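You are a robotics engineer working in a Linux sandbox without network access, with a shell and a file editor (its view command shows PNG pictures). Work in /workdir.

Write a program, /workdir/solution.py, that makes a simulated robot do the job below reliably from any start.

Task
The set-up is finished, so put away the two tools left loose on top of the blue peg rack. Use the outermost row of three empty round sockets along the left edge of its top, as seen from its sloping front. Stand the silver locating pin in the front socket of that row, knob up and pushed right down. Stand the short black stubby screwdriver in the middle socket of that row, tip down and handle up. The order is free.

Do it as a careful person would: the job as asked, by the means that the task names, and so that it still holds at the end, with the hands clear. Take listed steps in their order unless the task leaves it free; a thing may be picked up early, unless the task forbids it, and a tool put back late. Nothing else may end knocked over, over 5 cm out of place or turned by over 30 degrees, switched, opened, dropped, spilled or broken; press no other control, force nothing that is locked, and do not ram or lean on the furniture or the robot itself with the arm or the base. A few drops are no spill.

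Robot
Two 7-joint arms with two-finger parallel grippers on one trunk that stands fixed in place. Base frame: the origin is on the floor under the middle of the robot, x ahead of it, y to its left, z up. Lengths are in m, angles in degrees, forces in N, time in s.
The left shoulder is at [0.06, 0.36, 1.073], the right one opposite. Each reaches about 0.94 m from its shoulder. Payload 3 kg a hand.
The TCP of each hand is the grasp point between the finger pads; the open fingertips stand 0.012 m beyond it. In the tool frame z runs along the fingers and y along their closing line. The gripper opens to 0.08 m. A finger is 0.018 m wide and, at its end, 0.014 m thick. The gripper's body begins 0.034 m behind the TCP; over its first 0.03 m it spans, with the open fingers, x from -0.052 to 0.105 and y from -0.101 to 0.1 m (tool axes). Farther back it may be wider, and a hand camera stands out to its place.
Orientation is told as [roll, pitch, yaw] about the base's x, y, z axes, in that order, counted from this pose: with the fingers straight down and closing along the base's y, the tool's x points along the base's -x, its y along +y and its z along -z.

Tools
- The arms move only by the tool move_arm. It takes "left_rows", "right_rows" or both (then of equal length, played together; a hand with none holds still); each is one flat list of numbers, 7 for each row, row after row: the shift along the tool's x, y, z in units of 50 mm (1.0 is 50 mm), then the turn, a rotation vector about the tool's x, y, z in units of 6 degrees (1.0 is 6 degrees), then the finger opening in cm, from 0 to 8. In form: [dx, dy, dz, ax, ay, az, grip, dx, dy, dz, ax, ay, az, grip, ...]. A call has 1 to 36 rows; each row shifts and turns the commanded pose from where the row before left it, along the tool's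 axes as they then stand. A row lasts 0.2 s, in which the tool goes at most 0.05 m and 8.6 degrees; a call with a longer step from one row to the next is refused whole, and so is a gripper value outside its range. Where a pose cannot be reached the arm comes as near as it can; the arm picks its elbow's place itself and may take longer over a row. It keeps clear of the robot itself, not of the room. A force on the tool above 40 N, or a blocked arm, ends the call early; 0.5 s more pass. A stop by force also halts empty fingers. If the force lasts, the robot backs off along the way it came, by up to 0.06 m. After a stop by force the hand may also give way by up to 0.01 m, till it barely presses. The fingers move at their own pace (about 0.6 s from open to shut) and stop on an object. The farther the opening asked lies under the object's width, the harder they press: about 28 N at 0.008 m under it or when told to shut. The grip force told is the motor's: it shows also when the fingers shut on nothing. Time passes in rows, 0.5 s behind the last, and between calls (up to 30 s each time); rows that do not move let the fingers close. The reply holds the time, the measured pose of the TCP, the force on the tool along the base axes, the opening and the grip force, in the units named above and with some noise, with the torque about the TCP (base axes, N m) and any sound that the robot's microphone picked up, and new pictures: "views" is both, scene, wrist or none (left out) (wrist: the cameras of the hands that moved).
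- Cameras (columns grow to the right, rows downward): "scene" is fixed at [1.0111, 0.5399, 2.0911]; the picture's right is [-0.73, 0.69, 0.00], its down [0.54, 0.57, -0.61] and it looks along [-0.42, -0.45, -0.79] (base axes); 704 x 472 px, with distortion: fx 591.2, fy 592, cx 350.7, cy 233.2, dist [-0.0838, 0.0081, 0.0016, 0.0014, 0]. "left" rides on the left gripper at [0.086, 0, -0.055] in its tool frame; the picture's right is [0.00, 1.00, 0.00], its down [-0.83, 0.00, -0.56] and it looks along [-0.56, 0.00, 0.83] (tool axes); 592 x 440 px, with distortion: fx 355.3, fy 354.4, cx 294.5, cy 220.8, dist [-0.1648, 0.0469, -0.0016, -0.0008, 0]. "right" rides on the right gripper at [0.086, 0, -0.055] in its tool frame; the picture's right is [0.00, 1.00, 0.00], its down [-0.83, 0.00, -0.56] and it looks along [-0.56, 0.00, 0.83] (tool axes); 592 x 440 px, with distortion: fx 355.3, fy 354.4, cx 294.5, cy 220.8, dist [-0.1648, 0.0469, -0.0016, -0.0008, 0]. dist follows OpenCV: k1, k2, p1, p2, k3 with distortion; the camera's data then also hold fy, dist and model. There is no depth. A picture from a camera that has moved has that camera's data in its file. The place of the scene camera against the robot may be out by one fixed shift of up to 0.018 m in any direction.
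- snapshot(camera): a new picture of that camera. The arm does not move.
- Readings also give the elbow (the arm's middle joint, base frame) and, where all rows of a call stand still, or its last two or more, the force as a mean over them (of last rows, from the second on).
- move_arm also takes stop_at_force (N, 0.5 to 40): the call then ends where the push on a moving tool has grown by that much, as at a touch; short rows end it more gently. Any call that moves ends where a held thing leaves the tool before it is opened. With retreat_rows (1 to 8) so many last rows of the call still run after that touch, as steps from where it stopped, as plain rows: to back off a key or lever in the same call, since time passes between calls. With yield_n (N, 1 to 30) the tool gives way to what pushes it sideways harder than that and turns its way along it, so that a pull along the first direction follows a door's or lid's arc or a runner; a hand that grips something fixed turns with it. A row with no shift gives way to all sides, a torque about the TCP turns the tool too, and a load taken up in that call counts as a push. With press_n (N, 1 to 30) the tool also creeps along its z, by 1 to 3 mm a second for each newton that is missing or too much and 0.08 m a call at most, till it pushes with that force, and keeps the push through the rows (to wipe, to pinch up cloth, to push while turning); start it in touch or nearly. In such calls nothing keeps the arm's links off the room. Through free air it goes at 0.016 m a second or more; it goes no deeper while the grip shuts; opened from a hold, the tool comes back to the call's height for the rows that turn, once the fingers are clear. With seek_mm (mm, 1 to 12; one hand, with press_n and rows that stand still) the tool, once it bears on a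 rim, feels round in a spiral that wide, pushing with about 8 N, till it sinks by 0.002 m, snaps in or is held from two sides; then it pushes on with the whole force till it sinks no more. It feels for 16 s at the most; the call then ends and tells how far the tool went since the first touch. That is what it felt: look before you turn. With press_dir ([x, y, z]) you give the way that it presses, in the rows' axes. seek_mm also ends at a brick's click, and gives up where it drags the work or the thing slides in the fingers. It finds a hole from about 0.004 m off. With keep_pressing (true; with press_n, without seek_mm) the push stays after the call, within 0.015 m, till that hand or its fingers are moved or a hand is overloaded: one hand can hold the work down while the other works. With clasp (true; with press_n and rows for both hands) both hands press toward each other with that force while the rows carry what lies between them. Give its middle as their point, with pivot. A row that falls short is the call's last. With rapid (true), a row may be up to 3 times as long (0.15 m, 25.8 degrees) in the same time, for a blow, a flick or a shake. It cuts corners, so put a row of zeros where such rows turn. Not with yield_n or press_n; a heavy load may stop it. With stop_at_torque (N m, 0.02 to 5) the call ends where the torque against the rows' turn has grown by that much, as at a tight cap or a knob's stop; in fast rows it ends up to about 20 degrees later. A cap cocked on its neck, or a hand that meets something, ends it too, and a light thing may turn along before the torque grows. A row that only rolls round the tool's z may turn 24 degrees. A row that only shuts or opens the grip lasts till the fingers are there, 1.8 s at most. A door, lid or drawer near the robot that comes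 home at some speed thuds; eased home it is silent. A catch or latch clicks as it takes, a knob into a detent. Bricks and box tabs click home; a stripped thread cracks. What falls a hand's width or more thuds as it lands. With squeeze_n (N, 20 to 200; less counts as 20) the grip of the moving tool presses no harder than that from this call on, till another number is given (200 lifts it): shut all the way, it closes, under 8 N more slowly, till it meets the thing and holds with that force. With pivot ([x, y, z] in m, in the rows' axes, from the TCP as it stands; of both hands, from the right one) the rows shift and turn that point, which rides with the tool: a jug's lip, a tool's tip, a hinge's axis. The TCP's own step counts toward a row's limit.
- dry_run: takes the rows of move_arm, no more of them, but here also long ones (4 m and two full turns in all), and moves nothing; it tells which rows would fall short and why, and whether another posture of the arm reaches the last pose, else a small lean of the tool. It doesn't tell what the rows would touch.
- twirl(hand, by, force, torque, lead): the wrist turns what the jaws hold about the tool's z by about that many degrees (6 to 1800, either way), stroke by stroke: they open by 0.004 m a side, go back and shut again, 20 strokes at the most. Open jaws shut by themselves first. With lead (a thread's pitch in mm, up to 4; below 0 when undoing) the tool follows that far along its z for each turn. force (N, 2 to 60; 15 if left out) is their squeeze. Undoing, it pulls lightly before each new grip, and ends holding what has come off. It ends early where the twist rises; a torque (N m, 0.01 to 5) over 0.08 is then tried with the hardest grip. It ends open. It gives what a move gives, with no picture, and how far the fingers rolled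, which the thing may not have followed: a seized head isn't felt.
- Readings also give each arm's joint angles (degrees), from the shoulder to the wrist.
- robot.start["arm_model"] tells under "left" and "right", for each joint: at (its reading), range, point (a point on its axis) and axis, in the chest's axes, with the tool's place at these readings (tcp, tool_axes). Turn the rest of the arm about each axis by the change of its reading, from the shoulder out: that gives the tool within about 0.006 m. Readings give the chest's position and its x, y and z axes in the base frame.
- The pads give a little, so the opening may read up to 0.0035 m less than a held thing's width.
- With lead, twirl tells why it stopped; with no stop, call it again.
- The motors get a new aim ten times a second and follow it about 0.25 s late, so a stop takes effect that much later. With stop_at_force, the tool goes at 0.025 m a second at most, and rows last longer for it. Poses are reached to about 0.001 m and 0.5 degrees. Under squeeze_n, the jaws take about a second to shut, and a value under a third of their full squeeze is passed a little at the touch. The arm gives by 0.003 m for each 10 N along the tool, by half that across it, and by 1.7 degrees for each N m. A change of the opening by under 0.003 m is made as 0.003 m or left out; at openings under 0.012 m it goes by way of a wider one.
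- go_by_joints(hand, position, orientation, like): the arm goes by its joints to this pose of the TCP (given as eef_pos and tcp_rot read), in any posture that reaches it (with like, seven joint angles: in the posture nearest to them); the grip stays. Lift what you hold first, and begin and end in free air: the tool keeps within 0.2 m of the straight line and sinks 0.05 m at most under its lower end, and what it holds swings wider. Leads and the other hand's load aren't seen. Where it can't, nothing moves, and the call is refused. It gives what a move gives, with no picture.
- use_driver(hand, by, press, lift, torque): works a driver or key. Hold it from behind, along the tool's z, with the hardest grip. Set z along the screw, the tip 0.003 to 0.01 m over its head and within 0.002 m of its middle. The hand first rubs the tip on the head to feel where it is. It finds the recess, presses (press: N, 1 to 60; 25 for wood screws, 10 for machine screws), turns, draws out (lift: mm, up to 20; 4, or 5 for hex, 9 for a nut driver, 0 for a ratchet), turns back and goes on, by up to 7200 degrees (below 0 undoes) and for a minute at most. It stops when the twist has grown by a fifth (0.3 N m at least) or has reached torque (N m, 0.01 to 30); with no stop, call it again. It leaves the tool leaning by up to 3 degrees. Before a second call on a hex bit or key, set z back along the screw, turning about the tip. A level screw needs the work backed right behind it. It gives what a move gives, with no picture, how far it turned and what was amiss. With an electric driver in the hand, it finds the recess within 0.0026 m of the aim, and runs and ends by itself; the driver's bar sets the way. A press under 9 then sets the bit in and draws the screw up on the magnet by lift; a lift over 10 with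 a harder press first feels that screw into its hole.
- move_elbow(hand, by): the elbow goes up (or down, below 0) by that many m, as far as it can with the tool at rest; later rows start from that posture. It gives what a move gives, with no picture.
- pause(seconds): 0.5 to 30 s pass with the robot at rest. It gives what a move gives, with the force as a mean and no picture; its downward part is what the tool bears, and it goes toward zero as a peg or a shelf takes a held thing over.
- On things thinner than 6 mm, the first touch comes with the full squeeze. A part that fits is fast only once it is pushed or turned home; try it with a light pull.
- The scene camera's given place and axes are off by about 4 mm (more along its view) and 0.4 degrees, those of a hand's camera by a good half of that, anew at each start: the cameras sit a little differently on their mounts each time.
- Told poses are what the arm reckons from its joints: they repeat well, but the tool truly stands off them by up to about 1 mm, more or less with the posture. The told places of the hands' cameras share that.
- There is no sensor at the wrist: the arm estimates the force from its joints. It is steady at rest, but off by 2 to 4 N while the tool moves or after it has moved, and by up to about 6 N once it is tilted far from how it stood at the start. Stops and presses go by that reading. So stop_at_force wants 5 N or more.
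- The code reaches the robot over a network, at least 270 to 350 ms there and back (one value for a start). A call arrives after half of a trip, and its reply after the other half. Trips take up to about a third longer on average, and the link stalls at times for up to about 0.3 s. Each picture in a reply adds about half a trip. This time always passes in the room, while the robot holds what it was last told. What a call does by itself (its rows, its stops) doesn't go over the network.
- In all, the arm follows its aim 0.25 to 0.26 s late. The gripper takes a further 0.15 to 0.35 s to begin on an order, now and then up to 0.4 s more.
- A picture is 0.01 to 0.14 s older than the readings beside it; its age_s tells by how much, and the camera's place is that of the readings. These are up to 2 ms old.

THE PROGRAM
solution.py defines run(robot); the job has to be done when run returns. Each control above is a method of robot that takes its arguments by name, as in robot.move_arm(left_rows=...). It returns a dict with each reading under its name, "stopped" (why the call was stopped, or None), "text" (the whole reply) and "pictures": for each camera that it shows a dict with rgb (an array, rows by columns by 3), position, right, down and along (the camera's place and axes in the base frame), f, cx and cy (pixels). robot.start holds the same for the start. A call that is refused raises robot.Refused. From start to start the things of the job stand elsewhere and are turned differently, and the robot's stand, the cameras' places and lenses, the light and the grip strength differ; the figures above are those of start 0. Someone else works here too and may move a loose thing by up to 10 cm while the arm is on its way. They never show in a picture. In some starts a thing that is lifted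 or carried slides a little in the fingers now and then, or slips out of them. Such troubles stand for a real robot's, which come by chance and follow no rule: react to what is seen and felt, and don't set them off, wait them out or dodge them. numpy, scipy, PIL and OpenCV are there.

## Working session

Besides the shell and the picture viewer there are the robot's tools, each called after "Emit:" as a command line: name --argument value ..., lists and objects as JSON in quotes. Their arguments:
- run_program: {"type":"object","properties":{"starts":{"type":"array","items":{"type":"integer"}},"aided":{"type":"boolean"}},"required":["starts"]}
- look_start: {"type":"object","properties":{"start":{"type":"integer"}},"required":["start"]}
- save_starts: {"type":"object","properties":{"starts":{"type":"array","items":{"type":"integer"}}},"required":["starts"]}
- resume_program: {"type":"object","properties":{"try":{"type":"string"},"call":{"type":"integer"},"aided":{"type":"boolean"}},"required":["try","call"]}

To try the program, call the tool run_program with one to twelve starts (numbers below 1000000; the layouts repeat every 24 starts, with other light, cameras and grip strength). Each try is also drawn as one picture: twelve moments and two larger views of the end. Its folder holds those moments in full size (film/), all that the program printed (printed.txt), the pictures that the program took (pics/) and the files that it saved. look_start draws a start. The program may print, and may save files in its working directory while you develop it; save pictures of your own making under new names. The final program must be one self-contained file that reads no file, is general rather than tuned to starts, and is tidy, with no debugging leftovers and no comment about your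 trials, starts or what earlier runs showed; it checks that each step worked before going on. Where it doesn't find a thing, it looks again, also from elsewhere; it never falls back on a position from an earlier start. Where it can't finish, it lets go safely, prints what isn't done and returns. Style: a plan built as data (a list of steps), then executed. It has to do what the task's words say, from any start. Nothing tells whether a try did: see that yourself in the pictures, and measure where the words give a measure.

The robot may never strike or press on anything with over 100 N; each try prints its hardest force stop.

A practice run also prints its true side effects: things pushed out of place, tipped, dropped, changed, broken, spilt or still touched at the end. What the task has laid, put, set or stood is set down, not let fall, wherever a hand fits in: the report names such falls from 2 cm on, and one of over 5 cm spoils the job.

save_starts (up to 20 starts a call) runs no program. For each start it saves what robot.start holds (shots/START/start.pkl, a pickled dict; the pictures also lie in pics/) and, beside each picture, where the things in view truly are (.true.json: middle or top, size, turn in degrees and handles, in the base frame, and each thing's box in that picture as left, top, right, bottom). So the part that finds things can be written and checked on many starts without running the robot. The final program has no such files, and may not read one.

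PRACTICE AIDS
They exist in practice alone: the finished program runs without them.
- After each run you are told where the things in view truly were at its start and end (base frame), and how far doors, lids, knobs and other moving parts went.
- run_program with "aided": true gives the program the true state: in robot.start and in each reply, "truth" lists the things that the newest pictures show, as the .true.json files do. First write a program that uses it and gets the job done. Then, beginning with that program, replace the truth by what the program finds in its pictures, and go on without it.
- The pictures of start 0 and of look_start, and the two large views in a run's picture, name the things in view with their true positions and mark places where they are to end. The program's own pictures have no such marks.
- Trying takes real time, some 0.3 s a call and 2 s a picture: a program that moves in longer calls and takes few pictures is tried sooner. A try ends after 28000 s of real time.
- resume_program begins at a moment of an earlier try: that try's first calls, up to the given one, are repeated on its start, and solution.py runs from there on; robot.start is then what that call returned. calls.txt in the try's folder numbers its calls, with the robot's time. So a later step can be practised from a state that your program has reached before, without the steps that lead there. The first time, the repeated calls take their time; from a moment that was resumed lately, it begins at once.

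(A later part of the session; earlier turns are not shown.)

Emit:
run_program --starts '[144,147,148,149,150,151,152,153,154,155,158,163]' --aided false

```text
start 144: the program ran to its end; ended at 322 s after 147 calls; force stops 0; side effects: none; picture: runs/048_start144/film.png
truly, at the start (base frame, m): aluminium locating pin middle [0.764, 0.046, 1.084], turned -17.0 degrees; front end socket top [0.601, 0.15, 1.024], turned -90.0 degrees; stubby screwdriver middle [0.74, 0.105, 1.066], turned 0.0 degrees; centre end socket top [0.701, 0.15, 1.024], turned -90.0 degrees; black tube clamp screw middle [0.459, -0.066, 1.33], turned to 0.0 degrees (shut -540.0, open 4680.0); black tube clamp screw middle [0.474, -0.145, 1.334], turned to 0.0 degrees (shut -360.0, open 4860.0); black tube clamp screw middle [0.467, -0.255, 1.331], turned to 0.0 degrees (shut -630.0, open 4590.0); black tube clamp head middle [0.467, -0.073, 1.194], turned to -0.0 degrees (shut -166.0, open 174.0); black tube clamp head middle [0.478, -0.148, 1.197], turned to -0.0 degrees (shut -169.0, open 171.0); black tube clamp pad middle [0.47, -0.075, 1.154], slid to 0.0 (shut -0.007, open 0.053); black tube clamp pad middle [0.48, -0.149, 1.158], slid to 0.0 (shut -0.005, open 0.054); black tube clamp head middle [0.472, -0.254, 1.196], turned to 0.0 degrees (shut -170.0, open 170.0); black tube clamp screw middle [0.468, -0.341, 1.329], turned to 0.0 degrees (shut -810.0, open 4410.0); black tube clamp arm middle [0.594, -0.051, 1.201], slid to 0.0 (shut -0.083, open 0.087); black tube clamp arm middle [0.607, -0.15, 1.201], slid to 0.0 (shut -0.073, open 0.097); black tube clamp pad middle [0.474, -0.254, 1.155], slid to 0.0 (shut -0.008, open 0.052)
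truly, at the end (base frame, m): aluminium locating pin middle [0.601, 0.15, 1.06], turned -17.0 degrees; front end socket top [0.601, 0.15, 1.024], turned -90.0 degrees; stubby screwdriver middle [0.689, 0.146, 1.072], turned 78.0 degrees; centre end socket top [0.701, 0.15, 1.024], turned -90.0 degrees; black tube clamp screw middle [0.459, -0.066, 1.33], turned to 0.0 degrees (shut -540.0, open 4680.0); black tube clamp screw middle [0.474, -0.145, 1.334], turned to 0.0 degrees (shut -360.0, open 4860.0); locking bolt head middle [0.601, 0.05, 1.097], turned to -0.0 degrees (shut 0.0, open 360.0); black tube clamp screw middle [0.467, -0.255, 1.331], turned to 0.0 degrees (shut -630.0, open 4590.0); locking bolt head middle [0.701, 0.05, 1.097], turned to -0.0 degrees (shut 0.0, open 360.0); black tube clamp arm middle [0.594, -0.051, 1.201], slid to 0.0 (shut -0.083, open 0.087); locking bolt middle [0.601, 0.05, 1.051], turned -60.0 degrees; black tube clamp head middle [0.467, -0.073, 1.194], turned to -0.0 degrees (shut -166.0, open 174.0); black tube clamp head middle [0.478, -0.148, 1.197], turned to -0.0 degrees (shut -169.0, open 171.0); black tube clamp middle [0.596, -0.051, 1.124], turned -80.0 degrees; locking bolt middle [0.701, 0.05, 1.051], turned -60.0 degrees; black tube clamp head middle [0.73, -0.059, 1.2], turned to -0.0 degrees (shut -168.0, open 172.0)
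truly, parts that move: black tube clamp screw turns from -540 (shut) to 4680 (open) degrees: 0 at the start, 0 to 0 on the way, 0 at the end; black tube clamp screw turns from -360 (shut) to 4860 (open) degrees: 0 at the start, 0 to 0 on the way, 0 at the end; black tube clamp screw turns from -630 (shut) to 4590 (open) degrees: 0 at the start, 0 to 0 on the way, 0 at the end; black tube clamp head turns from -166 (shut) to 174 (open) degrees: -0 at the start, -0 to -0 on the way, -0 at the end; black tube clamp head turns from -169 (shut) to 171 (open) degrees: -0 at the start, -0 to -0 on the way, -0 at the end; black tube clamp pad slides from -7 (shut) to 53 (open) mm: 0 at the start, 0 to 0 on the way, 0 at the end; black tube clamp pad slides from -5 (shut) to 54 (open) mm: 0 at the start, 0 to 0 on the way, 0 at the end; black tube clamp head turns from -170 (shut) to 170 (open) degrees: 0 at the start, 0 to 0 on the way, 0 at the end
Not yet the screwdriver stood in the middle socket: stopped in row 3 (left hand): the held thing left the tool; the commanded pose is now the measured one
Not yet the screwdriver stood in the middle socket: stopped in row 5 (left hand): the held thing left the tool; the commanded pose is now the measured one
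Done: the pin and the screwdriver stand in their sockets.

start 147: the program ran to its end; ended at 223 s after 97 calls; force stops 0; side effects: none; picture: runs/048_start147/film.png
truly, at the start (base frame, m): aluminium locating pin middle [0.853, 0.182, 1.084], turned -124.0 degrees; front end socket top [0.701, 0.15, 1.024], turned -90.0 degrees; stubby screwdriver middle [0.767, 0.166, 1.066], turned -77.0 degrees; centre end socket top [0.801, 0.15, 1.024], turned -90.0 degrees; black tube clamp screw middle [0.559, -0.066, 1.33], turned to 0.0 degrees (shut -540.0, open 4680.0); black tube clamp screw middle [0.574, -0.145, 1.334], turned to 0.0 degrees (shut -360.0, open 4860.0); black tube clamp screw middle [0.567, -0.255, 1.331], turned to 0.0 degrees (shut -630.0, open 4590.0); black tube clamp head middle [0.567, -0.073, 1.194], turned to -0.0 degrees (shut -166.0, open 174.0); black tube clamp head middle [0.578, -0.148, 1.197], turned to -0.0 degrees (shut -169.0, open 171.0); black tube clamp pad middle [0.57, -0.075, 1.154], slid to 0.0 (shut -0.007, open 0.053); black tube clamp pad middle [0.58, -0.149, 1.158], slid to 0.0 (shut -0.005, open 0.054); black tube clamp head middle [0.572, -0.254, 1.196], turned to 0.0 degrees (shut -170.0, open 170.0); black tube clamp screw middle [0.568, -0.341, 1.329], turned to 0.0 degrees (shut -810.0, open 4410.0); black tube clamp pad middle [0.574, -0.254, 1.155], slid to 0.0 (shut -0.008, open 0.052); black tube clamp arm middle [0.694, -0.051, 1.201], slid to 0.0 (shut -0.083, open 0.087); black tube clamp arm middle [0.707, -0.15, 1.201], slid to 0.0 (shut -0.073, open 0.097)
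truly, at the end (base frame, m): aluminium locating pin middle [0.701, 0.15, 1.06], turned -57.0 degrees; front end socket top [0.701, 0.15, 1.024], turned -90.0 degrees; stubby screwdriver middle [0.786, 0.145, 1.072], turned 91.0 degrees; centre end socket top [0.801, 0.15, 1.024], turned -90.0 degrees; black tube clamp screw middle [0.559, -0.066, 1.33], turned to 0.0 degrees (shut -540.0, open 4680.0); black tube clamp screw middle [0.574, -0.145, 1.334], turned to 0.0 degrees (shut -360.0, open 4860.0); locking bolt head middle [0.701, 0.05, 1.097], turned to -0.0 degrees (shut 0.0, open 360.0); black tube clamp screw middle [0.567, -0.255, 1.331], turned to 0.0 degrees (shut -630.0, open 4590.0); black tube clamp head middle [0.567, -0.073, 1.194], turned to -0.0 degrees (shut -166.0, open 174.0); black tube clamp head middle [0.578, -0.148, 1.197], turned to -0.0 degrees (shut -169.0, open 171.0); locking bolt head middle [0.801, 0.05, 1.097], turned to -0.0 degrees (shut 0.0, open 360.0); black tube clamp pad middle [0.57, -0.075, 1.154], slid to 0.0 (shut -0.007, open 0.053); locking bolt middle [0.701, 0.05, 1.051], turned -60.0 degrees; black tube clamp pad middle [0.58, -0.149, 1.158], slid to 0.0 (shut -0.005, open 0.054); black tube clamp arm middle [0.694, -0.051, 1.201], slid to 0.0 (shut -0.083, open 0.087); black tube clamp head middle [0.572, -0.254, 1.196], turned to 0.0 degrees (shut -170.0, open 170.0)
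truly, parts that move: black tube clamp screw turns from -540 (shut) to 4680 (open) degrees: 0 at the start, 0 to 0 on the way, 0 at the end; black tube clamp screw turns from -360 (shut) to 4860 (open) degrees: 0 at the start, 0 to 0 on the way, 0 at the end; black tube clamp screw turns from -630 (shut) to 4590 (open) degrees: 0 at the start, 0 to 0 on the way, 0 at the end; black tube clamp head turns from -166 (shut) to 174 (open) degrees: -0 at the start, -0 to -0 on the way, -0 at the end; black tube clamp head turns from -169 (shut) to 171 (open) degrees: -0 at the start, -0 to -0 on the way, -0 at the end; black tube clamp pad slides from -7 (shut) to 53 (open) mm: 0 at the start, 0 to 0 on the way, 0 at the end; black tube clamp pad slides from -5 (shut) to 54 (open) mm: 0 at the start, 0 to 0 on the way, 0 at the end; black tube clamp head turns from -170 (shut) to 170 (open) degrees: 0 at the start, 0 to 0 on the way, 0 at the end
Done: the pin and the screwdriver stand in their sockets.

start 148: the program ran to its end; ended at 168 s after 80 calls; force stops 0; side effects: none; picture: runs/048_start148/film.png
truly, at the start (base frame, m): aluminium locating pin middle [0.646, 0.205, 1.084], turned 153.0 degrees; front end socket top [0.601, 0.2, 1.024], turned -90.0 degrees; stubby screwdriver middle [0.744, 0.19, 1.066], turned 38.0 degrees; centre end socket top [0.701, 0.2, 1.024], turned -90.0 degrees; black tube clamp screw middle [0.474, -0.095, 1.334], turned to 0.0 degrees (shut -360.0, open 4860.0); black tube clamp screw middle [0.459, -0.016, 1.33], turned to 0.0 degrees (shut -540.0, open 4680.0); black tube clamp screw middle [0.467, -0.205, 1.331], turned to 0.0 degrees (shut -630.0, open 4590.0); black tube clamp head middle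 [0.478, -0.098, 1.197], turned to -0.0 degrees (shut -169.0, open 171.0); black tube clamp head middle [0.467, -0.023, 1.194], turned to -0.0 degrees (shut -166.0, open 174.0); black tube clamp screw middle [0.468, -0.291, 1.329], turned to 0.0 degrees (shut -810.0, open 4410.0); black tube clamp head middle [0.472, -0.204, 1.196], turned to 0.0 degrees (shut -170.0, open 170.0); black tube clamp pad middle [0.48, -0.099, 1.158], slid to 0.0 (shut -0.005, open 0.054); black tube clamp pad middle [0.47, -0.025, 1.154], slid to 0.0 (shut -0.007, open 0.053); black tube clamp pad middle [0.474, -0.204, 1.155], slid to 0.0 (shut -0.008, open 0.052); black tube clamp arm middle [0.607, -0.1, 1.201], slid to 0.0 (shut -0.073, open 0.097); black tube clamp arm middle [0.594, -0.001, 1.201], slid to 0.0 (shut -0.083, open 0.087)
truly, at the end (base frame, m): aluminium locating pin middle [0.601, 0.2, 1.06], turned -147.0 degrees; front end socket top [0.601, 0.2, 1.024], turned -90.0 degrees; stubby screwdriver middle [0.688, 0.196, 1.072], turned 97.0 degrees; centre end socket top [0.701, 0.2, 1.024], turned -90.0 degrees; black tube clamp screw middle [0.474, -0.095, 1.334], turned to 0.0 degrees (shut -360.0, open 4860.0); black tube clamp screw middle [0.459, -0.016, 1.33], turned to 0.0 degrees (shut -540.0, open 4680.0); black tube clamp screw middle [0.467, -0.205, 1.331], turned to 0.0 degrees (shut -630.0, open 4590.0); locking bolt head middle [0.601, 0.1, 1.097], turned to -0.0 degrees (shut 0.0, open 360.0); locking bolt head middle [0.701, 0.1, 1.097], turned to -0.0 degrees (shut 0.0, open 360.0); black tube clamp arm middle [0.594, -0.001, 1.201], slid to 0.0 (shut -0.083, open 0.087); locking bolt middle [0.601, 0.1, 1.051], turned -60.0 degrees; black tube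 clamp head middle [0.478, -0.098, 1.197], turned to -0.0 degrees (shut -169.0, open 171.0); black tube clamp head middle [0.467, -0.023, 1.194], turned to -0.0 degrees (shut -166.0, open 174.0); black tube clamp middle [0.596, -0.001, 1.124], turned -80.0 degrees; locking bolt middle [0.701, 0.1, 1.051], turned -60.0 degrees; black tube clamp screw middle [0.468, -0.291, 1.329], turned to 0.0 degrees (shut -810.0, open 4410.0)
truly, parts that move: black tube clamp screw turns from -360 (shut) to 4860 (open) degrees: 0 at the start, 0 to 0 on the way, 0 at the end; black tube clamp screw turns from -540 (shut) to 4680 (open) degrees: 0 at the start, 0 to 0 on the way, 0 at the end; black tube clamp screw turns from -630 (shut) to 4590 (open) degrees: 0 at the start, 0 to 0 on the way, 0 at the end; black tube clamp head turns from -169 (shut) to 171 (open) degrees: -0 at the start, -0 to -0 on the way, -0 at the end; black tube clamp head turns from -166 (shut) to 174 (open) degrees: -0 at the start, -0 to -0 on the way, -0 at the end; black tube clamp screw turns from -810 (shut) to 4410 (open) degrees: 0 at the start, 0 to 0 on the way, 0 at the end; black tube clamp head turns from -170 (shut) to 170 (open) degrees: 0 at the start, 0 to 0 on the way, 0 at the end; black tube clamp pad slides from -5 (shut) to 54 (open) mm: 0 at the start, 0 to 0 on the way, 0 at the end
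Done: the pin and the screwdriver stand in their sockets.

start 149: the program ran to its end; ended at 852 s after 388 calls; force stops 0; side effects: none; picture: runs/048_start149/film.png
truly, at the start (base frame, m): aluminium locating pin middle [0.771, 0.098, 1.084], turned -111.0 degrees; front end socket top [0.701, 0.1, 1.024], turned -90.0 degrees; stubby screwdriver middle [0.85, 0.108, 1.066], turned 103.0 degrees; centre end socket top [0.801, 0.1, 1.024], turned -90.0 degrees; black tube clamp screw middle [0.559, -0.116, 1.33], turned to 0.0 degrees (shut -540.0, open 4680.0); black tube clamp screw middle [0.574, -0.195, 1.334], turned to 0.0 degrees (shut -360.0, open 4860.0); black tube clamp head middle [0.567, -0.123, 1.194], turned to -0.0 degrees (shut -166.0, open 174.0); black tube clamp head middle [0.578, -0.198, 1.197], turned to -0.0 degrees (shut -169.0, open 171.0); black tube clamp screw middle [0.567, -0.305, 1.331], turned to 0.0 degrees (shut -630.0, open 4590.0); black tube clamp pad middle [0.57, -0.125, 1.154], slid to 0.0 (shut -0.007, open 0.053); black tube clamp pad middle [0.58, -0.199, 1.158], slid to 0.0 (shut -0.005, open 0.054); black tube clamp head middle [0.572, -0.304, 1.196], turned to 0.0 degrees (shut -170.0, open 170.0); black tube clamp pad middle [0.574, -0.304, 1.155], slid to 0.0 (shut -0.008, open 0.052); black tube clamp screw middle [0.568, -0.391, 1.329], turned to 0.0 degrees (shut -810.0, open 4410.0); black tube clamp arm middle [0.694, -0.101, 1.201], slid to 0.0 (shut -0.083, open 0.087); black tube clamp arm middle [0.707, -0.2, 1.201], slid to 0.0 (shut -0.073, open 0.097)
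truly, at the end (base frame, m): aluminium locating pin middle [0.701, 0.1, 1.06], turned -74.0 degrees; front end socket top [0.701, 0.1, 1.024], turned -90.0 degrees; stubby screwdriver middle [0.79, 0.089, 1.072], turned -37.0 degrees; centre end socket top [0.801, 0.1, 1.024], turned -90.0 degrees; black tube clamp screw middle [0.559, -0.116, 1.33], turned to 0.0 degrees (shut -540.0, open 4680.0); black tube clamp screw middle [0.574, -0.195, 1.334], turned to 0.0 degrees (shut -360.0, open 4860.0); black tube clamp head middle [0.567, -0.123, 1.194], turned to -0.0 degrees (shut -166.0, open 174.0); black tube clamp head middle [0.578, -0.198, 1.197], turned to -0.0 degrees (shut -169.0, open 171.0); locking bolt head middle [0.701, 0.0, 1.097], turned to -0.0 degrees (shut 0.0, open 360.0); black tube clamp screw middle [0.567, -0.305, 1.331], turned to 0.0 degrees (shut -630.0, open 4590.0); black tube clamp pad middle [0.57, -0.125, 1.154], slid to 0.0 (shut -0.007, open 0.053); black tube clamp pad middle [0.58, -0.199, 1.158], slid to 0.0 (shut -0.005, open 0.054); locking bolt head middle [0.801, 0.0, 1.097], turned to 0.2 degrees (shut 0.0, open 360.0); locking bolt middle [0.701, 0.0, 1.051], turned -60.0 degrees; black tube clamp head middle [0.572, -0.304, 1.196], turned to 0.0 degrees (shut -170.0, open 170.0); black tube clamp arm middle [0.694, -0.101, 1.201], slid to 0.0 (shut -0.083, open 0.087)
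truly, parts that move: black tube clamp screw turns from -540 (shut) to 4680 (open) degrees: 0 at the start, 0 to 0 on the way, 0 at the end; black tube clamp screw turns from -360 (shut) to 4860 (open) degrees: 0 at the start, 0 to 0 on the way, 0 at the end; black tube clamp head turns from -166 (shut) to 174 (open) degrees: -0 at the start, -0 to -0 on the way, -0 at the end; black tube clamp head turns from -169 (shut) to 171 (open) degrees: -0 at the start, -0 to -0 on the way, -0 at the end; black tube clamp screw turns from -630 (shut) to 4590 (open) degrees: 0 at the start, 0 to 0 on the way, 0 at the end; black tube clamp pad slides from -7 (shut) to 53 (open) mm: 0 at the start, 0 to 0 on the way, 0 at the end; black tube clamp pad slides from -5 (shut) to 54 (open) mm: 0 at the start, 0 to 0 on the way, 0 at the end; black tube clamp head turns from -170 (shut) to 170 (open) degrees: 0 at the start, 0 to 0 on the way, 0 at the end
Not yet the pin stood in the front socket: the pin has not found the socket
Not yet the screwdriver stood in the middle socket: stopped in row 1 (left hand): the held thing left the tool; the commanded pose is now the measured one
Not yet the screwdriver stood in the middle socket: stopped in row 1 (left hand): the held thing left the tool; the commanded pose is now the measured one
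Not yet the screwdriver stood in the middle socket: stopped in row 1 (left hand): the held thing left the tool; the commanded pose is now the measured one
Not yet the screwdriver stood in the middle socket: stopped in row 9 (left hand): the held thing left the tool; the commanded pose is now the measured one
Done: the pin and the screwdriver stand in their sockets.

start 150: the program ran to its end; ended at 186 s after 93 calls; force stops 0; side effects: none; picture: runs/048_start150/film.png
truly, at the start (base frame, m): aluminium locating pin middle [0.664, 0.222, 1.084], turned -175.0 degrees; front end socket top [0.601, 0.2, 1.024], turned -90.0 degrees; stubby screwdriver middle [0.823, 0.114, 1.066], turned -99.0 degrees; centre end socket top [0.701, 0.2, 1.024], turned -90.0 degrees; black tube clamp screw middle [0.459, -0.016, 1.33], turned to 0.0 degrees (shut -540.0, open 4680.0); black tube clamp screw middle [0.474, -0.095, 1.334], turned to 0.0 degrees (shut -360.0, open 4860.0); black tube clamp screw middle [0.467, -0.205, 1.331], turned to 0.0 degrees (shut -630.0, open 4590.0); black tube clamp head middle [0.467, -0.023, 1.194], turned to -0.0 degrees (shut -166.0, open 174.0); black tube clamp head middle [0.478, -0.098, 1.197], turned to -0.0 degrees (shut -169.0, open 171.0); black tube clamp pad middle [0.47, -0.025, 1.154], slid to 0.0 (shut -0.007, open 0.053); black tube clamp pad middle [0.48, -0.099, 1.158], slid to 0.0 (shut -0.005, open 0.054); black tube clamp screw middle [0.468, -0.291, 1.329], turned to 0.0 degrees (shut -810.0, open 4410.0); black tube clamp head middle [0.472, -0.204, 1.196], turned to 0.0 degrees (shut -170.0, open 170.0); black tube clamp pad middle [0.474, -0.204, 1.155], slid to 0.0 (shut -0.008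, open 0.052); black tube clamp arm middle [0.594, -0.001, 1.201], slid to 0.0 (shut -0.083, open 0.087); black tube clamp arm middle [0.607, -0.1, 1.201], slid to 0.0 (shut -0.073, open 0.097)
truly, at the end (base frame, m): aluminium locating pin middle [0.601, 0.2, 1.06], turned -175.0 degrees; front end socket top [0.601, 0.2, 1.024], turned -90.0 degrees; stubby screwdriver middle [0.686, 0.195, 1.072], turned 104.0 degrees; centre end socket top [0.701, 0.2, 1.024], turned -90.0 degrees; black tube clamp screw middle [0.459, -0.016, 1.33], turned to 0.0 degrees (shut -540.0, open 4680.0); locking bolt head middle [0.601, 0.1, 1.097], turned to -0.0 degrees (shut 0.0, open 360.0); black tube clamp screw middle [0.474, -0.095, 1.334], turned to 0.0 degrees (shut -360.0, open 4860.0); locking bolt head middle [0.701, 0.1, 1.097], turned to -0.0 degrees (shut 0.0, open 360.0); black tube clamp arm middle [0.594, -0.001, 1.201], slid to 0.0 (shut -0.083, open 0.087); locking bolt middle [0.601, 0.1, 1.051], turned -60.0 degrees; black tube clamp middle [0.596, -0.001, 1.124], turned -80.0 degrees; black tube clamp screw middle [0.467, -0.205, 1.331], turned to 0.0 degrees (shut -630.0, open 4590.0); locking bolt middle [0.701, 0.1, 1.051], turned -60.0 degrees; black tube clamp head middle [0.73, -0.009, 1.2], turned to -0.0 degrees (shut -168.0, open 172.0); black tube clamp pad middle [0.73, -0.01, 1.154], slid to 0.0 (shut -0.012, open 0.046); black tube clamp screw middle [0.729, -0.004, 1.33], turned to 0.0 degrees (shut -1080.0, open 4140.0)
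truly, parts that move: black tube clamp screw turns from -540 (shut) to 4680 (open) degrees: 0 at the start, 0 to 0 on the way, 0 at the end; black tube clamp screw turns from -360 (shut) to 4860 (open) degrees: 0 at the start, 0 to 0 on the way, 0 at the end; black tube clamp screw turns from -630 (shut) to 4590 (open) degrees: 0 at the start, 0 to 0 on the way, 0 at the end; black tube clamp head turns from -166 (shut) to 174 (open) degrees: -0 at the start, -0 to -0 on the way, -0 at the end; black tube clamp head turns from -169 (shut) to 171 (open) degrees: -0 at the start, -0 to -0 on the way, -0 at the end; black tube clamp pad slides from -7 (shut) to 53 (open) mm: 0 at the start, 0 to 0 on the way, 0 at the end; black tube clamp pad slides from -5 (shut) to 54 (open) mm: 0 at the start, 0 to 0 on the way, 0 at the end; black tube clamp screw turns from -810 (shut) to 4410 (open) degrees: 0 at the start, 0 to 0 on the way, 0 at the end
Done: the pin and the screwdriver stand in their sockets.

start 151: the program ran to its end; ended at 241 s after 110 calls; force stops 0; side effects: none; picture: runs/048_start151/film.png
truly, at the start (base frame, m): aluminium locating pin middle [0.682, 0.09, 1.084], turned -12.0 degrees; front end socket top [0.651, 0.1, 1.024], turned -90.0 degrees; stubby screwdriver middle [0.805, 0.104, 1.066], turned -111.0 degrees; centre end socket top [0.751, 0.1, 1.024], turned -90.0 degrees; black tube clamp screw middle [0.509, -0.116, 1.33], turned to 0.0 degrees (shut -540.0, open 4680.0); black tube clamp screw middle [0.524, -0.195, 1.334], turned to 0.0 degrees (shut -360.0, open 4860.0); black tube clamp head middle [0.517, -0.123, 1.194], turned to -0.0 degrees (shut -166.0, open 174.0); black tube clamp head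 middle [0.528, -0.198, 1.197], turned to -0.0 degrees (shut -169.0, open 171.0); black tube clamp pad middle [0.52, -0.125, 1.154], slid to 0.0 (shut -0.007, open 0.053); black tube clamp screw middle [0.517, -0.305, 1.331], turned to 0.0 degrees (shut -630.0, open 4590.0); black tube clamp pad middle [0.53, -0.199, 1.158], slid to 0.0 (shut -0.005, open 0.054); black tube clamp arm middle [0.644, -0.101, 1.201], slid to 0.0 (shut -0.083, open 0.087); black tube clamp head middle [0.522, -0.304, 1.196], turned to 0.0 degrees (shut -170.0, open 170.0); black tube clamp arm middle [0.657, -0.2, 1.201], slid to 0.0 (shut -0.073, open 0.097); black tube clamp screw middle [0.518, -0.391, 1.329], turned to 0.0 degrees (shut -810.0, open 4410.0); black tube clamp middle [0.646, -0.101, 1.124], turned -80.0 degrees
truly, at the end (base frame, m): aluminium locating pin middle [0.651, 0.1, 1.06], turned -12.0 degrees; front end socket top [0.651, 0.1, 1.024], turned -90.0 degrees; stubby screwdriver middle [0.736, 0.097, 1.072], turned 60.0 degrees; centre end socket top [0.751, 0.1, 1.024], turned -90.0 degrees; black tube clamp screw middle [0.509, -0.116, 1.33], turned to 0.0 degrees (shut -540.0, open 4680.0); locking bolt head middle [0.651, 0.0, 1.097], turned to -0.0 degrees (shut 0.0, open 360.0); black tube clamp screw middle [0.524, -0.195, 1.334], turned to 0.0 degrees (shut -360.0, open 4860.0); locking bolt head middle [0.751, 0.0, 1.097], turned to -0.0 degrees (shut 0.0, open 360.0); black tube clamp arm middle [0.644, -0.101, 1.201], slid to 0.0 (shut -0.083, open 0.087); locking bolt middle [0.651, 0.0, 1.051], turned -60.0 degrees; black tube clamp middle [0.646, -0.101, 1.124], turned -80.0 degrees; locking bolt middle [0.751, 0.0, 1.051], turned -60.0 degrees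; black tube clamp head middle [0.517, -0.123, 1.194], turned to -0.0 degrees (shut -166.0, open 174.0); black tube clamp head middle [0.78, -0.109, 1.2], turned to -0.0 degrees (shut -168.0, open 172.0); black tube clamp pad middle [0.78, -0.111, 1.154], slid to 0.0 (shut -0.012, open 0.046); black tube clamp screw middle [0.779, -0.104, 1.33], turned to 0.0 degrees (shut -1080.0, open 4140.0)
truly, parts that move: black tube clamp screw turns from -540 (shut) to 4680 (open) degrees: 0 at the start, 0 to 0 on the way, 0 at the end; black tube clamp screw turns from -360 (shut) to 4860 (open) degrees: 0 at the start, 0 to 0 on the way, 0 at the end; black tube clamp head turns from -166 (shut) to 174 (open) degrees: -0 at the start, -0 to -0 on the way, -0 at the end; black tube clamp head turns from -169 (shut) to 171 (open) degrees: -0 at the start, -0 to -0 on the way, -0 at the end; black tube clamp pad slides from -7 (shut) to 53 (open) mm: 0 at the start, 0 to 0 on the way, 0 at the end; black tube clamp screw turns from -630 (shut) to 4590 (open) degrees: 0 at the start, 0 to 0 on the way, 0 at the end; black tube clamp pad slides from -5 (shut) to 54 (open) mm: 0 at the start, 0 to 0 on the way, 0 at the end; black tube clamp arm slides from -83 (shut) to 87 (open) mm: 0 at the start, 0 to 0 on the way, 0 at the end
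Not yet the screwdriver stood in the middle socket: the screwdriver is no longer where it was
Done: the pin and the screwdriver stand in their sockets.

start 152: the program ran to its end; ended at 191 s after 98 calls; force stops 0; side effects: none; picture: runs/048_start152/film.png
truly, at the start (base frame, m): aluminium locating pin middle [0.664, 0.165, 1.084], turned 14.0 degrees; front end socket top [0.601, 0.15, 1.024], turned -90.0 degrees; stubby screwdriver middle [0.752, 0.148, 1.066], turned 73.0 degrees; centre end socket top [0.701, 0.15, 1.024], turned -90.0 degrees; black tube clamp screw middle [0.474, -0.145, 1.334], turned to 0.0 degrees (shut -360.0, open 4860.0); black tube clamp screw middle [0.459, -0.066, 1.33], turned to 0.0 degrees (shut -540.0, open 4680.0); black tube clamp arm middle [0.607, -0.15, 1.201], slid to 0.0 (shut -0.073, open 0.097); black tube clamp arm middle [0.594, -0.051, 1.201], slid to 0.0 (shut -0.083, open 0.087); black tube clamp head middle [0.478, -0.148, 1.197], turned to -0.0 degrees (shut -169.0, open 171.0); black tube clamp head middle [0.467, -0.073, 1.194], turned to -0.0 degrees (shut -166.0, open 174.0); black tube clamp pad middle [0.48, -0.149, 1.158], slid to 0.0 (shut -0.005, open 0.054); black tube clamp screw middle [0.467, -0.255, 1.331], turned to 0.0 degrees (shut -630.0, open 4590.0); black tube clamp pad middle [0.47, -0.075, 1.154], slid to 0.0 (shut -0.007, open 0.053); black tube clamp middle [0.598, -0.15, 1.124], turned -91.0 degrees; black tube clamp arm middle [0.601, -0.25, 1.201], slid to 0.0 (shut -0.079, open 0.091); black tube clamp middle [0.596, -0.051, 1.124], turned -80.0 degrees
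truly, at the end (base frame, m): aluminium locating pin middle [0.601, 0.15, 1.06], turned 15.0 degrees; front end socket top [0.601, 0.15, 1.024], turned -90.0 degrees; stubby screwdriver middle [0.687, 0.146, 1.072], turned 97.0 degrees; centre end socket top [0.701, 0.15, 1.024], turned -90.0 degrees; black tube clamp screw middle [0.474, -0.145, 1.334], turned to 0.0 degrees (shut -360.0, open 4860.0); black tube clamp screw middle [0.459, -0.066, 1.33], turned to 0.0 degrees (shut -540.0, open 4680.0); black tube clamp arm middle [0.607, -0.15, 1.201], slid to 0.0 (shut -0.073, open 0.097); black tube clamp arm middle [0.594, -0.051, 1.201], slid to 0.0 (shut -0.083, open 0.087); black tube clamp head middle [0.478, -0.148, 1.197], turned to -0.0 degrees (shut -169.0, open 171.0); black tube clamp head middle [0.467, -0.073, 1.194], turned to -0.0 degrees (shut -166.0, open 174.0); locking bolt head middle [0.601, 0.05, 1.097], turned to -0.0 degrees (shut 0.0, open 360.0); black tube clamp pad middle [0.48, -0.149, 1.158], slid to 0.0 (shut -0.005, open 0.054); black tube clamp screw middle [0.467, -0.255, 1.331], turned to 0.0 degrees (shut -630.0, open 4590.0); black tube clamp pad middle [0.47, -0.075, 1.154], slid to 0.0 (shut -0.007, open 0.053); black tube clamp middle [0.598, -0.15, 1.124], turned -91.0 degrees; black tube clamp arm middle [0.601, -0.25, 1.201], slid to 0.0 (shut -0.079, open 0.091)
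truly, parts that move: black tube clamp screw turns from -360 (shut) to 4860 (open) degrees: 0 at the start, 0 to 0 on the way, 0 at the end; black tube clamp screw turns from -540 (shut) to 4680 (open) degrees: 0 at the start, 0 to 0 on the way, 0 at the end; black tube clamp arm slides from -73 (shut) to 97 (open) mm: 0 at the start, 0 to 0 on the way, 0 at the end; black tube clamp arm slides from -83 (shut) to 87 (open) mm: 0 at the start, 0 to 0 on the way, 0 at the end; black tube clamp head turns from -169 (shut) to 171 (open) degrees: -0 at the start, -0 to -0 on the way, -0 at the end; black tube clamp head turns from -166 (shut) to 174 (open) degrees: -0 at the start, -0 to -0 on the way, -0 at the end; black tube clamp pad slides from -5 (shut) to 54 (open) mm: 0 at the start, 0 to 0 on the way, 0 at the end; black tube clamp screw turns from -630 (shut) to 4590 (open) degrees: 0 at the start, 0 to 0 on the way, 0 at the end
Done: the pin and the screwdriver stand in their sockets.

start 153: the program ran to its end; ended at 179 s after 85 calls; force stops 0; side effects: none; picture: runs/048_start153/film.png
truly, at the start (base frame, m): aluminium locating pin middle [0.811, 0.051, 1.084], turned -122.0 degrees; front end socket top [0.651, 0.15, 1.024], turned -90.0 degrees; stubby screwdriver middle [0.813, 0.164, 1.066], turned -37.0 degrees; centre end socket top [0.751, 0.15, 1.024], turned -90.0 degrees; black tube clamp screw middle [0.524, -0.145, 1.334], turned to 0.0 degrees (shut -360.0, open 4860.0); black tube clamp screw middle [0.509, -0.066, 1.33], turned to 0.0 degrees (shut -540.0, open 4680.0); black tube clamp screw middle [0.517, -0.255, 1.331], turned to 0.0 degrees (shut -630.0, open 4590.0); black tube clamp head middle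 [0.528, -0.148, 1.197], turned to -0.0 degrees (shut -169.0, open 171.0); black tube clamp screw middle [0.518, -0.341, 1.329], turned to 0.0 degrees (shut -810.0, open 4410.0); black tube clamp head middle [0.517, -0.073, 1.194], turned to -0.0 degrees (shut -166.0, open 174.0); black tube clamp head middle [0.522, -0.254, 1.196], turned to 0.0 degrees (shut -170.0, open 170.0); black tube clamp pad middle [0.53, -0.149, 1.158], slid to 0.0 (shut -0.005, open 0.054); black tube clamp pad middle [0.52, -0.075, 1.154], slid to 0.0 (shut -0.007, open 0.053); black tube clamp pad middle [0.524, -0.254, 1.155], slid to 0.0 (shut -0.008, open 0.052); black tube clamp arm middle [0.657, -0.15, 1.201], slid to 0.0 (shut -0.073, open 0.097); black tube clamp arm middle [0.644, -0.051, 1.201], slid to 0.0 (shut -0.083, open 0.087)
truly, at the end (base frame, m): aluminium locating pin middle [0.651, 0.15, 1.06], turned -122.0 degrees; front end socket top [0.651, 0.15, 1.024], turned -90.0 degrees; stubby screwdriver middle [0.736, 0.146, 1.072], turned 96.0 degrees; centre end socket top [0.751, 0.15, 1.024], turned -90.0 degrees; black tube clamp screw middle [0.524, -0.145, 1.334], turned to 0.0 degrees (shut -360.0, open 4860.0); black tube clamp screw middle [0.509, -0.066, 1.33], turned to 0.0 degrees (shut -540.0, open 4680.0); black tube clamp screw middle [0.517, -0.255, 1.331], turned to 0.0 degrees (shut -630.0, open 4590.0); locking bolt head middle [0.651, 0.05, 1.097], turned to -0.0 degrees (shut 0.0, open 360.0); locking bolt head middle [0.751, 0.05, 1.097], turned to -0.0 degrees (shut 0.0, open 360.0); black tube clamp arm middle [0.644, -0.051, 1.201], slid to 0.0 (shut -0.083, open 0.087); locking bolt middle [0.651, 0.05, 1.051], turned -60.0 degrees; black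 tube clamp head middle [0.528, -0.148, 1.197], turned to -0.0 degrees (shut -169.0, open 171.0); black tube clamp screw middle [0.518, -0.341, 1.329], turned to 0.0 degrees (shut -810.0, open 4410.0); black tube clamp head middle [0.517, -0.073, 1.194], turned to -0.0 degrees (shut -166.0, open 174.0); black tube clamp middle [0.646, -0.051, 1.124], turned -80.0 degrees; locking bolt middle [0.751, 0.05, 1.051], turned -60.0 degrees
truly, parts that move: black tube clamp screw turns from -360 (shut) to 4860 (open) degrees: 0 at the start, 0 to 0 on the way, 0 at the end; black tube clamp screw turns from -540 (shut) to 4680 (open) degrees: 0 at the start, 0 to 0 on the way, 0 at the end; black tube clamp screw turns from -630 (shut) to 4590 (open) degrees: 0 at the start, 0 to 0 on the way, 0 at the end; black tube clamp head turns from -169 (shut) to 171 (open) degrees: -0 at the start, -0 to -0 on the way, -0 at the end; black tube clamp screw turns from -810 (shut) to 4410 (open) degrees: 0 at the start, 0 to 0 on the way, 0 at the end; black tube clamp head turns from -166 (shut) to 174 (open) degrees: -0 at the start, -0 to -0 on the way, -0 at the end; black tube clamp head turns from -170 (shut) to 170 (open) degrees: 0 at the start, 0 to 0 on the way, 0 at the end; black tube clamp pad slides from -5 (shut) to 54 (open) mm: 0 at the start, 0 to 0 on the way, 0 at the end
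Done: the pin and the screwdriver stand in their sockets.

start 154: the program ran to its end; ended at 228 s after 100 calls; force stops 0; side effects: none; picture: runs/048_start154/film.png
truly, at the start (base frame, m): aluminium locating pin middle [0.812, 0.177, 1.084], turned 101.0 degrees; front end socket top [0.651, 0.15, 1.024], turned -90.0 degrees; stubby screwdriver middle [0.691, 0.153, 1.066], turned -95.0 degrees; centre end socket top [0.751, 0.15, 1.024], turned -90.0 degrees; black tube clamp screw middle [0.509, -0.066, 1.33], turned to 0.0 degrees (shut -540.0, open 4680.0); black tube clamp screw middle [0.524, -0.145, 1.334], turned to 0.0 degrees (shut -360.0, open 4860.0); black tube clamp screw middle [0.517, -0.255, 1.331], turned to 0.0 degrees (shut -630.0, open 4590.0); black tube clamp head middle [0.517, -0.073, 1.194], turned to -0.0 degrees (shut -166.0, open 174.0); black tube clamp head middle [0.528, -0.148, 1.197], turned to -0.0 degrees (shut -169.0, open 171.0); black tube clamp screw middle [0.518, -0.341, 1.329], turned to 0.0 degrees (shut -810.0, open 4410.0); black tube clamp head middle [0.522, -0.254, 1.196], turned to 0.0 degrees (shut -170.0, open 170.0); black tube clamp pad middle [0.52, -0.075, 1.154], slid to 0.0 (shut -0.007, open 0.053); black tube clamp pad middle [0.53, -0.149, 1.158], slid to 0.0 (shut -0.005, open 0.054); black tube clamp pad middle [0.524, -0.254, 1.155], slid to 0.0 (shut -0.008, open 0.052); black tube clamp arm middle [0.644, -0.051, 1.201], slid to 0.0 (shut -0.083, open 0.087); black tube clamp arm middle [0.657, -0.15, 1.201], slid to 0.0 (shut -0.073, open 0.097)
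truly, at the end (base frame, m): aluminium locating pin middle [0.651, 0.15, 1.06], turned -19.0 degrees; front end socket top [0.651, 0.15, 1.024], turned -90.0 degrees; stubby screwdriver middle [0.737, 0.145, 1.072], turned 108.0 degrees; centre end socket top [0.751, 0.15, 1.024], turned -90.0 degrees; black tube clamp screw middle [0.509, -0.066, 1.33], turned to 0.0 degrees (shut -540.0, open 4680.0); black tube clamp screw middle [0.524, -0.145, 1.334], turned to 0.0 degrees (shut -360.0, open 4860.0); locking bolt head middle [0.651, 0.05, 1.097], turned to -0.0 degrees (shut 0.0, open 360.0); locking bolt head middle [0.751, 0.05, 1.097], turned to -0.0 degrees (shut 0.0, open 360.0); black tube clamp screw middle [0.517, -0.255, 1.331], turned to 0.0 degrees (shut -630.0, open 4590.0); black tube clamp arm middle [0.644, -0.051, 1.201], slid to 0.0 (shut -0.083, open 0.087); locking bolt middle [0.651, 0.05, 1.051], turned -60.0 degrees; black tube clamp middle [0.646, -0.051, 1.124], turned -80.0 degrees; locking bolt middle [0.751, 0.05, 1.051], turned -60.0 degrees; black tube clamp head middle [0.78, -0.059, 1.2], turned to -0.0 degrees (shut -168.0, open 172.0); black tube clamp head middle [0.517, -0.073, 1.194], turned to -0.0 degrees (shut -166.0, open 174.0); black tube clamp head middle [0.528, -0.148, 1.197], turned to -0.0 degrees (shut -169.0, open 171.0)
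truly, parts that move: black tube clamp screw turns from -540 (shut) to 4680 (open) degrees: 0 at the start, 0 to 0 on the way, 0 at the end; black tube clamp screw turns from -360 (shut) to 4860 (open) degrees: 0 at the start, 0 to 0 on the way, 0 at the end; black tube clamp screw turns from -630 (shut) to 4590 (open) degrees: 0 at the start, 0 to 0 on the way, 0 at the end; black tube clamp head turns from -166 (shut) to 174 (open) degrees: -0 at the start, -0 to -0 on the way, -0 at the end; black tube clamp head turns from -169 (shut) to 171 (open) degrees: -0 at the start, -0 to -0 on the way, -0 at the end; black tube clamp screw turns from -810 (shut) to 4410 (open) degrees: 0 at the start, 0 to 0 on the way, 0 at the end; black tube clamp head turns from -170 (shut) to 170 (open) degrees: 0 at the start, 0 to 0 on the way, 0 at the end; black tube clamp pad slides from -7 (shut) to 53 (open) mm: 0 at the start, 0 to 0 on the way, 0 at the end
Not yet the pin stood in the front socket: the check has failed
Not yet the pin stood in the front socket: the pin is no longer where it was
Done: the pin and the screwdriver stand in their sockets.

start 155: the program ran to its end; ended at 255 s after 114 calls; force stops 0; side effects: none; picture: runs/048_start155/film.png
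truly, at the start (base frame, m): aluminium locating pin middle [0.675, 0.122, 1.084], turned -84.0 degrees; front end socket top [0.651, 0.15, 1.024], turned -90.0 degrees; stubby screwdriver middle [0.837, 0.105, 1.066], turned 128.0 degrees; centre end socket top [0.751, 0.15, 1.024], turned -90.0 degrees; black tube clamp screw middle [0.509, -0.066, 1.33], turned to 0.0 degrees (shut -540.0, open 4680.0); black tube clamp screw middle [0.524, -0.145, 1.334], turned to 0.0 degrees (shut -360.0, open 4860.0); black tube clamp head middle [0.517, -0.073, 1.194], turned to -0.0 degrees (shut -166.0, open 174.0); black tube clamp head middle [0.528, -0.148, 1.197], turned to -0.0 degrees (shut -169.0, open 171.0); black tube clamp pad middle [0.52, -0.075, 1.154], slid to 0.0 (shut -0.007, open 0.053); black tube clamp pad middle [0.53, -0.149, 1.158], slid to 0.0 (shut -0.005, open 0.054); black tube clamp screw middle [0.517, -0.255, 1.331], turned to 0.0 degrees (shut -630.0, open 4590.0); black tube clamp head middle [0.522, -0.254, 1.196], turned to 0.0 degrees (shut -170.0, open 170.0); black tube clamp arm middle [0.644, -0.051, 1.201], slid to 0.0 (shut -0.083, open 0.087); black tube clamp pad middle [0.524, -0.254, 1.155], slid to 0.0 (shut -0.008, open 0.052); black tube clamp arm middle [0.657, -0.15, 1.201], slid to 0.0 (shut -0.073, open 0.097); black tube clamp middle [0.646, -0.051, 1.124], turned -80.0 degrees
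truly, at the end (base frame, m): aluminium locating pin middle [0.651, 0.15, 1.06], turned -53.0 degrees; front end socket top [0.651, 0.15, 1.024], turned -90.0 degrees; stubby screwdriver middle [0.737, 0.146, 1.072], turned 88.0 degrees; centre end socket top [0.751, 0.15, 1.024], turned -90.0 degrees; black tube clamp screw middle [0.509, -0.066, 1.33], turned to 0.0 degrees (shut -540.0, open 4680.0); black tube clamp screw middle [0.524, -0.145, 1.334], turned to 0.0 degrees (shut -360.0, open 4860.0); black tube clamp head middle [0.517, -0.073, 1.194], turned to -0.0 degrees (shut -166.0, open 174.0); locking bolt head middle [0.651, 0.05, 1.097], turned to -0.0 degrees (shut 0.0, open 360.0); black tube clamp head middle [0.528, -0.148, 1.197], turned to -0.0 degrees (shut -169.0, open 171.0); black tube clamp pad middle [0.52, -0.075, 1.154], slid to 0.0 (shut -0.007, open 0.053); locking bolt head middle [0.751, 0.05, 1.097], turned to -0.0 degrees (shut 0.0, open 360.0); black tube clamp arm middle [0.644, -0.051, 1.201], slid to 0.0 (shut -0.083, open 0.087); locking bolt middle [0.651, 0.05, 1.051], turned -60.0 degrees; black tube clamp pad middle [0.53, -0.149, 1.158], slid to 0.0 (shut -0.005, open 0.054); black tube clamp middle [0.646, -0.051, 1.124], turned -80.0 degrees; black tube clamp screw middle [0.517, -0.255, 1.331], turned to 0.0 degrees (shut -630.0, open 4590.0)
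truly, parts that move: black tube clamp screw turns from -540 (shut) to 4680 (open) degrees: 0 at the start, 0 to 0 on the way, 0 at the end; black tube clamp screw turns from -360 (shut) to 4860 (open) degrees: 0 at the start, 0 to 0 on the way, 0 at the end; black tube clamp head turns from -166 (shut) to 174 (open) degrees: -0 at the start, -0 to -0 on the way, -0 at the end; black tube clamp head turns from -169 (shut) to 171 (open) degrees: -0 at the start, -0 to -0 on the way, -0 at the end; black tube clamp pad slides from -7 (shut) to 53 (open) mm: 0 at the start, 0 to 0 on the way, 0 at the end; black tube clamp pad slides from -5 (shut) to 54 (open) mm: 0 at the start, 0 to 0 on the way, 0 at the end; black tube clamp screw turns from -630 (shut) to 4590 (open) degrees: 0 at the start, 0 to 0 on the way, 0 at the end; black tube clamp head turns from -170 (shut) to 170 (open) degrees: 0 at the start, 0 to 0 on the way, 0 at the end
Done: the pin and the screwdriver stand in their sockets.

start 158: the program ran to its end; ended at 196 s after 99 calls; force stops 0; side effects: none; picture: runs/048_start158/film.png
truly, at the start (base frame, m): aluminium locating pin middle [0.704, 0.181, 1.084], turned -168.0 degrees; front end socket top [0.601, 0.15, 1.024], turned -90.0 degrees; stubby screwdriver middle [0.761, 0.069, 1.066], turned 87.0 degrees; centre end socket top [0.701, 0.15, 1.024], turned -90.0 degrees; black tube clamp screw middle [0.459, -0.066, 1.33], turned to 0.0 degrees (shut -540.0, open 4680.0); black tube clamp screw middle [0.474, -0.145, 1.334], turned to 0.0 degrees (shut -360.0, open 4860.0); black tube clamp head middle [0.467, -0.073, 1.194], turned to -0.0 degrees (shut -166.0, open 174.0); black tube clamp head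 middle [0.478, -0.148, 1.197], turned to -0.0 degrees (shut -169.0, open 171.0); black tube clamp screw middle [0.467, -0.255, 1.331], turned to 0.0 degrees (shut -630.0, open 4590.0); black tube clamp pad middle [0.47, -0.075, 1.154], slid to 0.0 (shut -0.007, open 0.053); black tube clamp pad middle [0.48, -0.149, 1.158], slid to 0.0 (shut -0.005, open 0.054); black tube clamp head middle [0.472, -0.254, 1.196], turned to 0.0 degrees (shut -170.0, open 170.0); black tube clamp arm middle [0.594, -0.051, 1.201], slid to 0.0 (shut -0.083, open 0.087); black tube clamp pad middle [0.474, -0.254, 1.155], slid to 0.0 (shut -0.008, open 0.052); black tube clamp screw middle [0.468, -0.341, 1.329], turned to 0.0 degrees (shut -810.0, open 4410.0); black tube clamp arm middle [0.607, -0.15, 1.201], slid to 0.0 (shut -0.073, open 0.097)
truly, at the end (base frame, m): aluminium locating pin middle [0.602, 0.15, 1.06], turned -168.0 degrees; front end socket top [0.601, 0.15, 1.024], turned -90.0 degrees; stubby screwdriver middle [0.687, 0.146, 1.072], turned 96.0 degrees; centre end socket top [0.701, 0.15, 1.024], turned -90.0 degrees; black tube clamp screw middle [0.459, -0.066, 1.33], turned to 0.0 degrees (shut -540.0, open 4680.0); black tube clamp screw middle [0.474, -0.145, 1.334], turned to 0.0 degrees (shut -360.0, open 4860.0); locking bolt head middle [0.601, 0.05, 1.097], turned to -0.0 degrees (shut 0.0, open 360.0); black tube clamp head middle [0.467, -0.073, 1.194], turned to -0.0 degrees (shut -166.0, open 174.0); black tube clamp head middle [0.478, -0.148, 1.197], turned to -0.0 degrees (shut -169.0, open 171.0); black tube clamp screw middle [0.467, -0.255, 1.331], turned to 0.0 degrees (shut -630.0, open 4590.0); locking bolt head middle [0.701, 0.05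, 1.097], turned to -0.0 degrees (shut 0.0, open 360.0); black tube clamp arm middle [0.594, -0.051, 1.201], slid to 0.0 (shut -0.083, open 0.087); black tube clamp pad middle [0.47, -0.075, 1.154], slid to 0.0 (shut -0.007, open 0.053); locking bolt middle [0.601, 0.05, 1.051], turned -60.0 degrees; black tube clamp pad middle [0.48, -0.149, 1.158], slid to 0.0 (shut -0.005, open 0.054); black tube clamp middle [0.596, -0.051, 1.124], turned -80.0 degrees
truly, parts that move: black tube clamp screw turns from -540 (shut) to 4680 (open) degrees: 0 at the start, 0 to 0 on the way, 0 at the end; black tube clamp screw turns from -360 (shut) to 4860 (open) degrees: 0 at the start, 0 to 0 on the way, 0 at the end; black tube clamp head turns from -166 (shut) to 174 (open) degrees: -0 at the start, -0 to -0 on the way, -0 at the end; black tube clamp head turns from -169 (shut) to 171 (open) degrees: -0 at the start, -0 to -0 on the way, -0 at the end; black tube clamp screw turns from -630 (shut) to 4590 (open) degrees: 0 at the start, 0 to 0 on the way, 0 at the end; black tube clamp pad slides from -7 (shut) to 53 (open) mm: 0 at the start, 0 to 0 on the way, 0 at the end; black tube clamp pad slides from -5 (shut) to 54 (open) mm: 0 at the start, 0 to 0 on the way, 0 at the end; black tube clamp head turns from -170 (shut) to 170 (open) degrees: 0 at the start, 0 to 0 on the way, 0 at the end
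Done: the pin and the screwdriver stand in their sockets.

start 163: the program ran to its end; ended at 254 s after 111 calls; force stops 0; side effects: none; picture: runs/048_start163/film.png
truly, at the start (base frame, m): aluminium locating pin middle [0.686, 0.128, 1.084], turned -110.0 degrees; front end socket top [0.651, 0.1, 1.024], turned -90.0 degrees; stubby screwdriver middle [0.706, 0.061, 1.066], turned -8.0 degrees; centre end socket top [0.751, 0.1, 1.024], turned -90.0 degrees; black tube clamp screw middle [0.509, -0.116, 1.33], turned to 0.0 degrees (shut -540.0, open 4680.0); black tube clamp screw middle [0.524, -0.195, 1.334], turned to 0.0 degrees (shut -360.0, open 4860.0); black tube clamp head middle [0.517, -0.123, 1.194], turned to -0.0 degrees (shut -166.0, open 174.0); black tube clamp head middle [0.528, -0.198, 1.197], turned to -0.0 degrees (shut -169.0, open 171.0); black tube clamp pad middle [0.52, -0.125, 1.154], slid to 0.0 (shut -0.007, open 0.053); black tube clamp screw middle [0.517, -0.305, 1.331], turned to 0.0 degrees (shut -630.0, open 4590.0); black tube clamp pad middle [0.53, -0.199, 1.158], slid to 0.0 (shut -0.005, open 0.054); black tube clamp arm middle [0.644, -0.101, 1.201], slid to 0.0 (shut -0.083, open 0.087); black tube clamp head middle [0.522, -0.304, 1.196], turned to 0.0 degrees (shut -170.0, open 170.0); black tube clamp arm middle [0.657, -0.2, 1.201], slid to 0.0 (shut -0.073, open 0.097); black tube clamp screw middle [0.518, -0.391, 1.329], turned to 0.0 degrees (shut -810.0, open 4410.0); black tube clamp pad middle [0.524, -0.304, 1.155], slid to 0.0 (shut -0.008, open 0.052)
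truly, at the end (base frame, m): aluminium locating pin middle [0.651, 0.1, 1.06], turned -109.0 degrees; front end socket top [0.651, 0.1, 1.024], turned -90.0 degrees; stubby screwdriver middle [0.737, 0.097, 1.072], turned 62.0 degrees; centre end socket top [0.751, 0.1, 1.024], turned -90.0 degrees; black tube clamp screw middle [0.509, -0.116, 1.33], turned to 0.0 degrees (shut -540.0, open 4680.0); locking bolt head middle [0.651, 0.0, 1.097], turned to -0.0 degrees (shut 0.0, open 360.0); black tube clamp screw middle [0.524, -0.195, 1.334], turned to 0.0 degrees (shut -360.0, open 4860.0); locking bolt head middle [0.751, 0.0, 1.097], turned to -0.0 degrees (shut 0.0, open 360.0); black tube clamp arm middle [0.644, -0.101, 1.201], slid to 0.0 (shut -0.083, open 0.087); locking bolt middle [0.651, 0.0, 1.051], turned -60.0 degrees; black tube clamp middle [0.646, -0.101, 1.124], turned -80.0 degrees; black tube clamp head middle [0.517, -0.123, 1.194], turned to -0.0 degrees (shut -166.0, open 174.0); locking bolt middle [0.751, 0.0, 1.051], turned -60.0 degrees; black tube clamp head middle [0.78, -0.109, 1.2], turned to -0.0 degrees (shut -168.0, open 172.0); black tube clamp head middle [0.528, -0.198, 1.197], turned to -0.0 degrees (shut -169.0, open 171.0); black tube clamp pad middle [0.78, -0.11, 1.154], slid to 0.0 (shut -0.012, open 0.046)
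truly, parts that move: black tube clamp screw turns from -540 (shut) to 4680 (open) degrees: 0 at the start, 0 to 0 on the way, 0 at the end; black tube clamp screw turns from -360 (shut) to 4860 (open) degrees: 0 at the start, 0 to 0 on the way, 0 at the end; black tube clamp head turns from -166 (shut) to 174 (open) degrees: -0 at the start, -0 to -0 on the way, -0 at the end; black tube clamp head turns from -169 (shut) to 171 (open) degrees: -0 at the start, -0 to -0 on the way, -0 at the end; black tube clamp pad slides from -7 (shut) to 53 (open) mm: 0 at the start, 0 to 0 on the way, 0 at the end; black tube clamp screw turns from -630 (shut) to 4590 (open) degrees: 0 at the start, 0 to 0 on the way, 0 at the end; black tube clamp pad slides from -5 (shut) to 54 (open) mm: 0 at the start, 0 to 0 on the way, 0 at the end; black tube clamp arm slides from -83 (shut) to 87 (open) mm: 0 at the start, 0 to 0 on the way, 0 at the end
Done: the pin and the screwdriver stand in their sockets.
```

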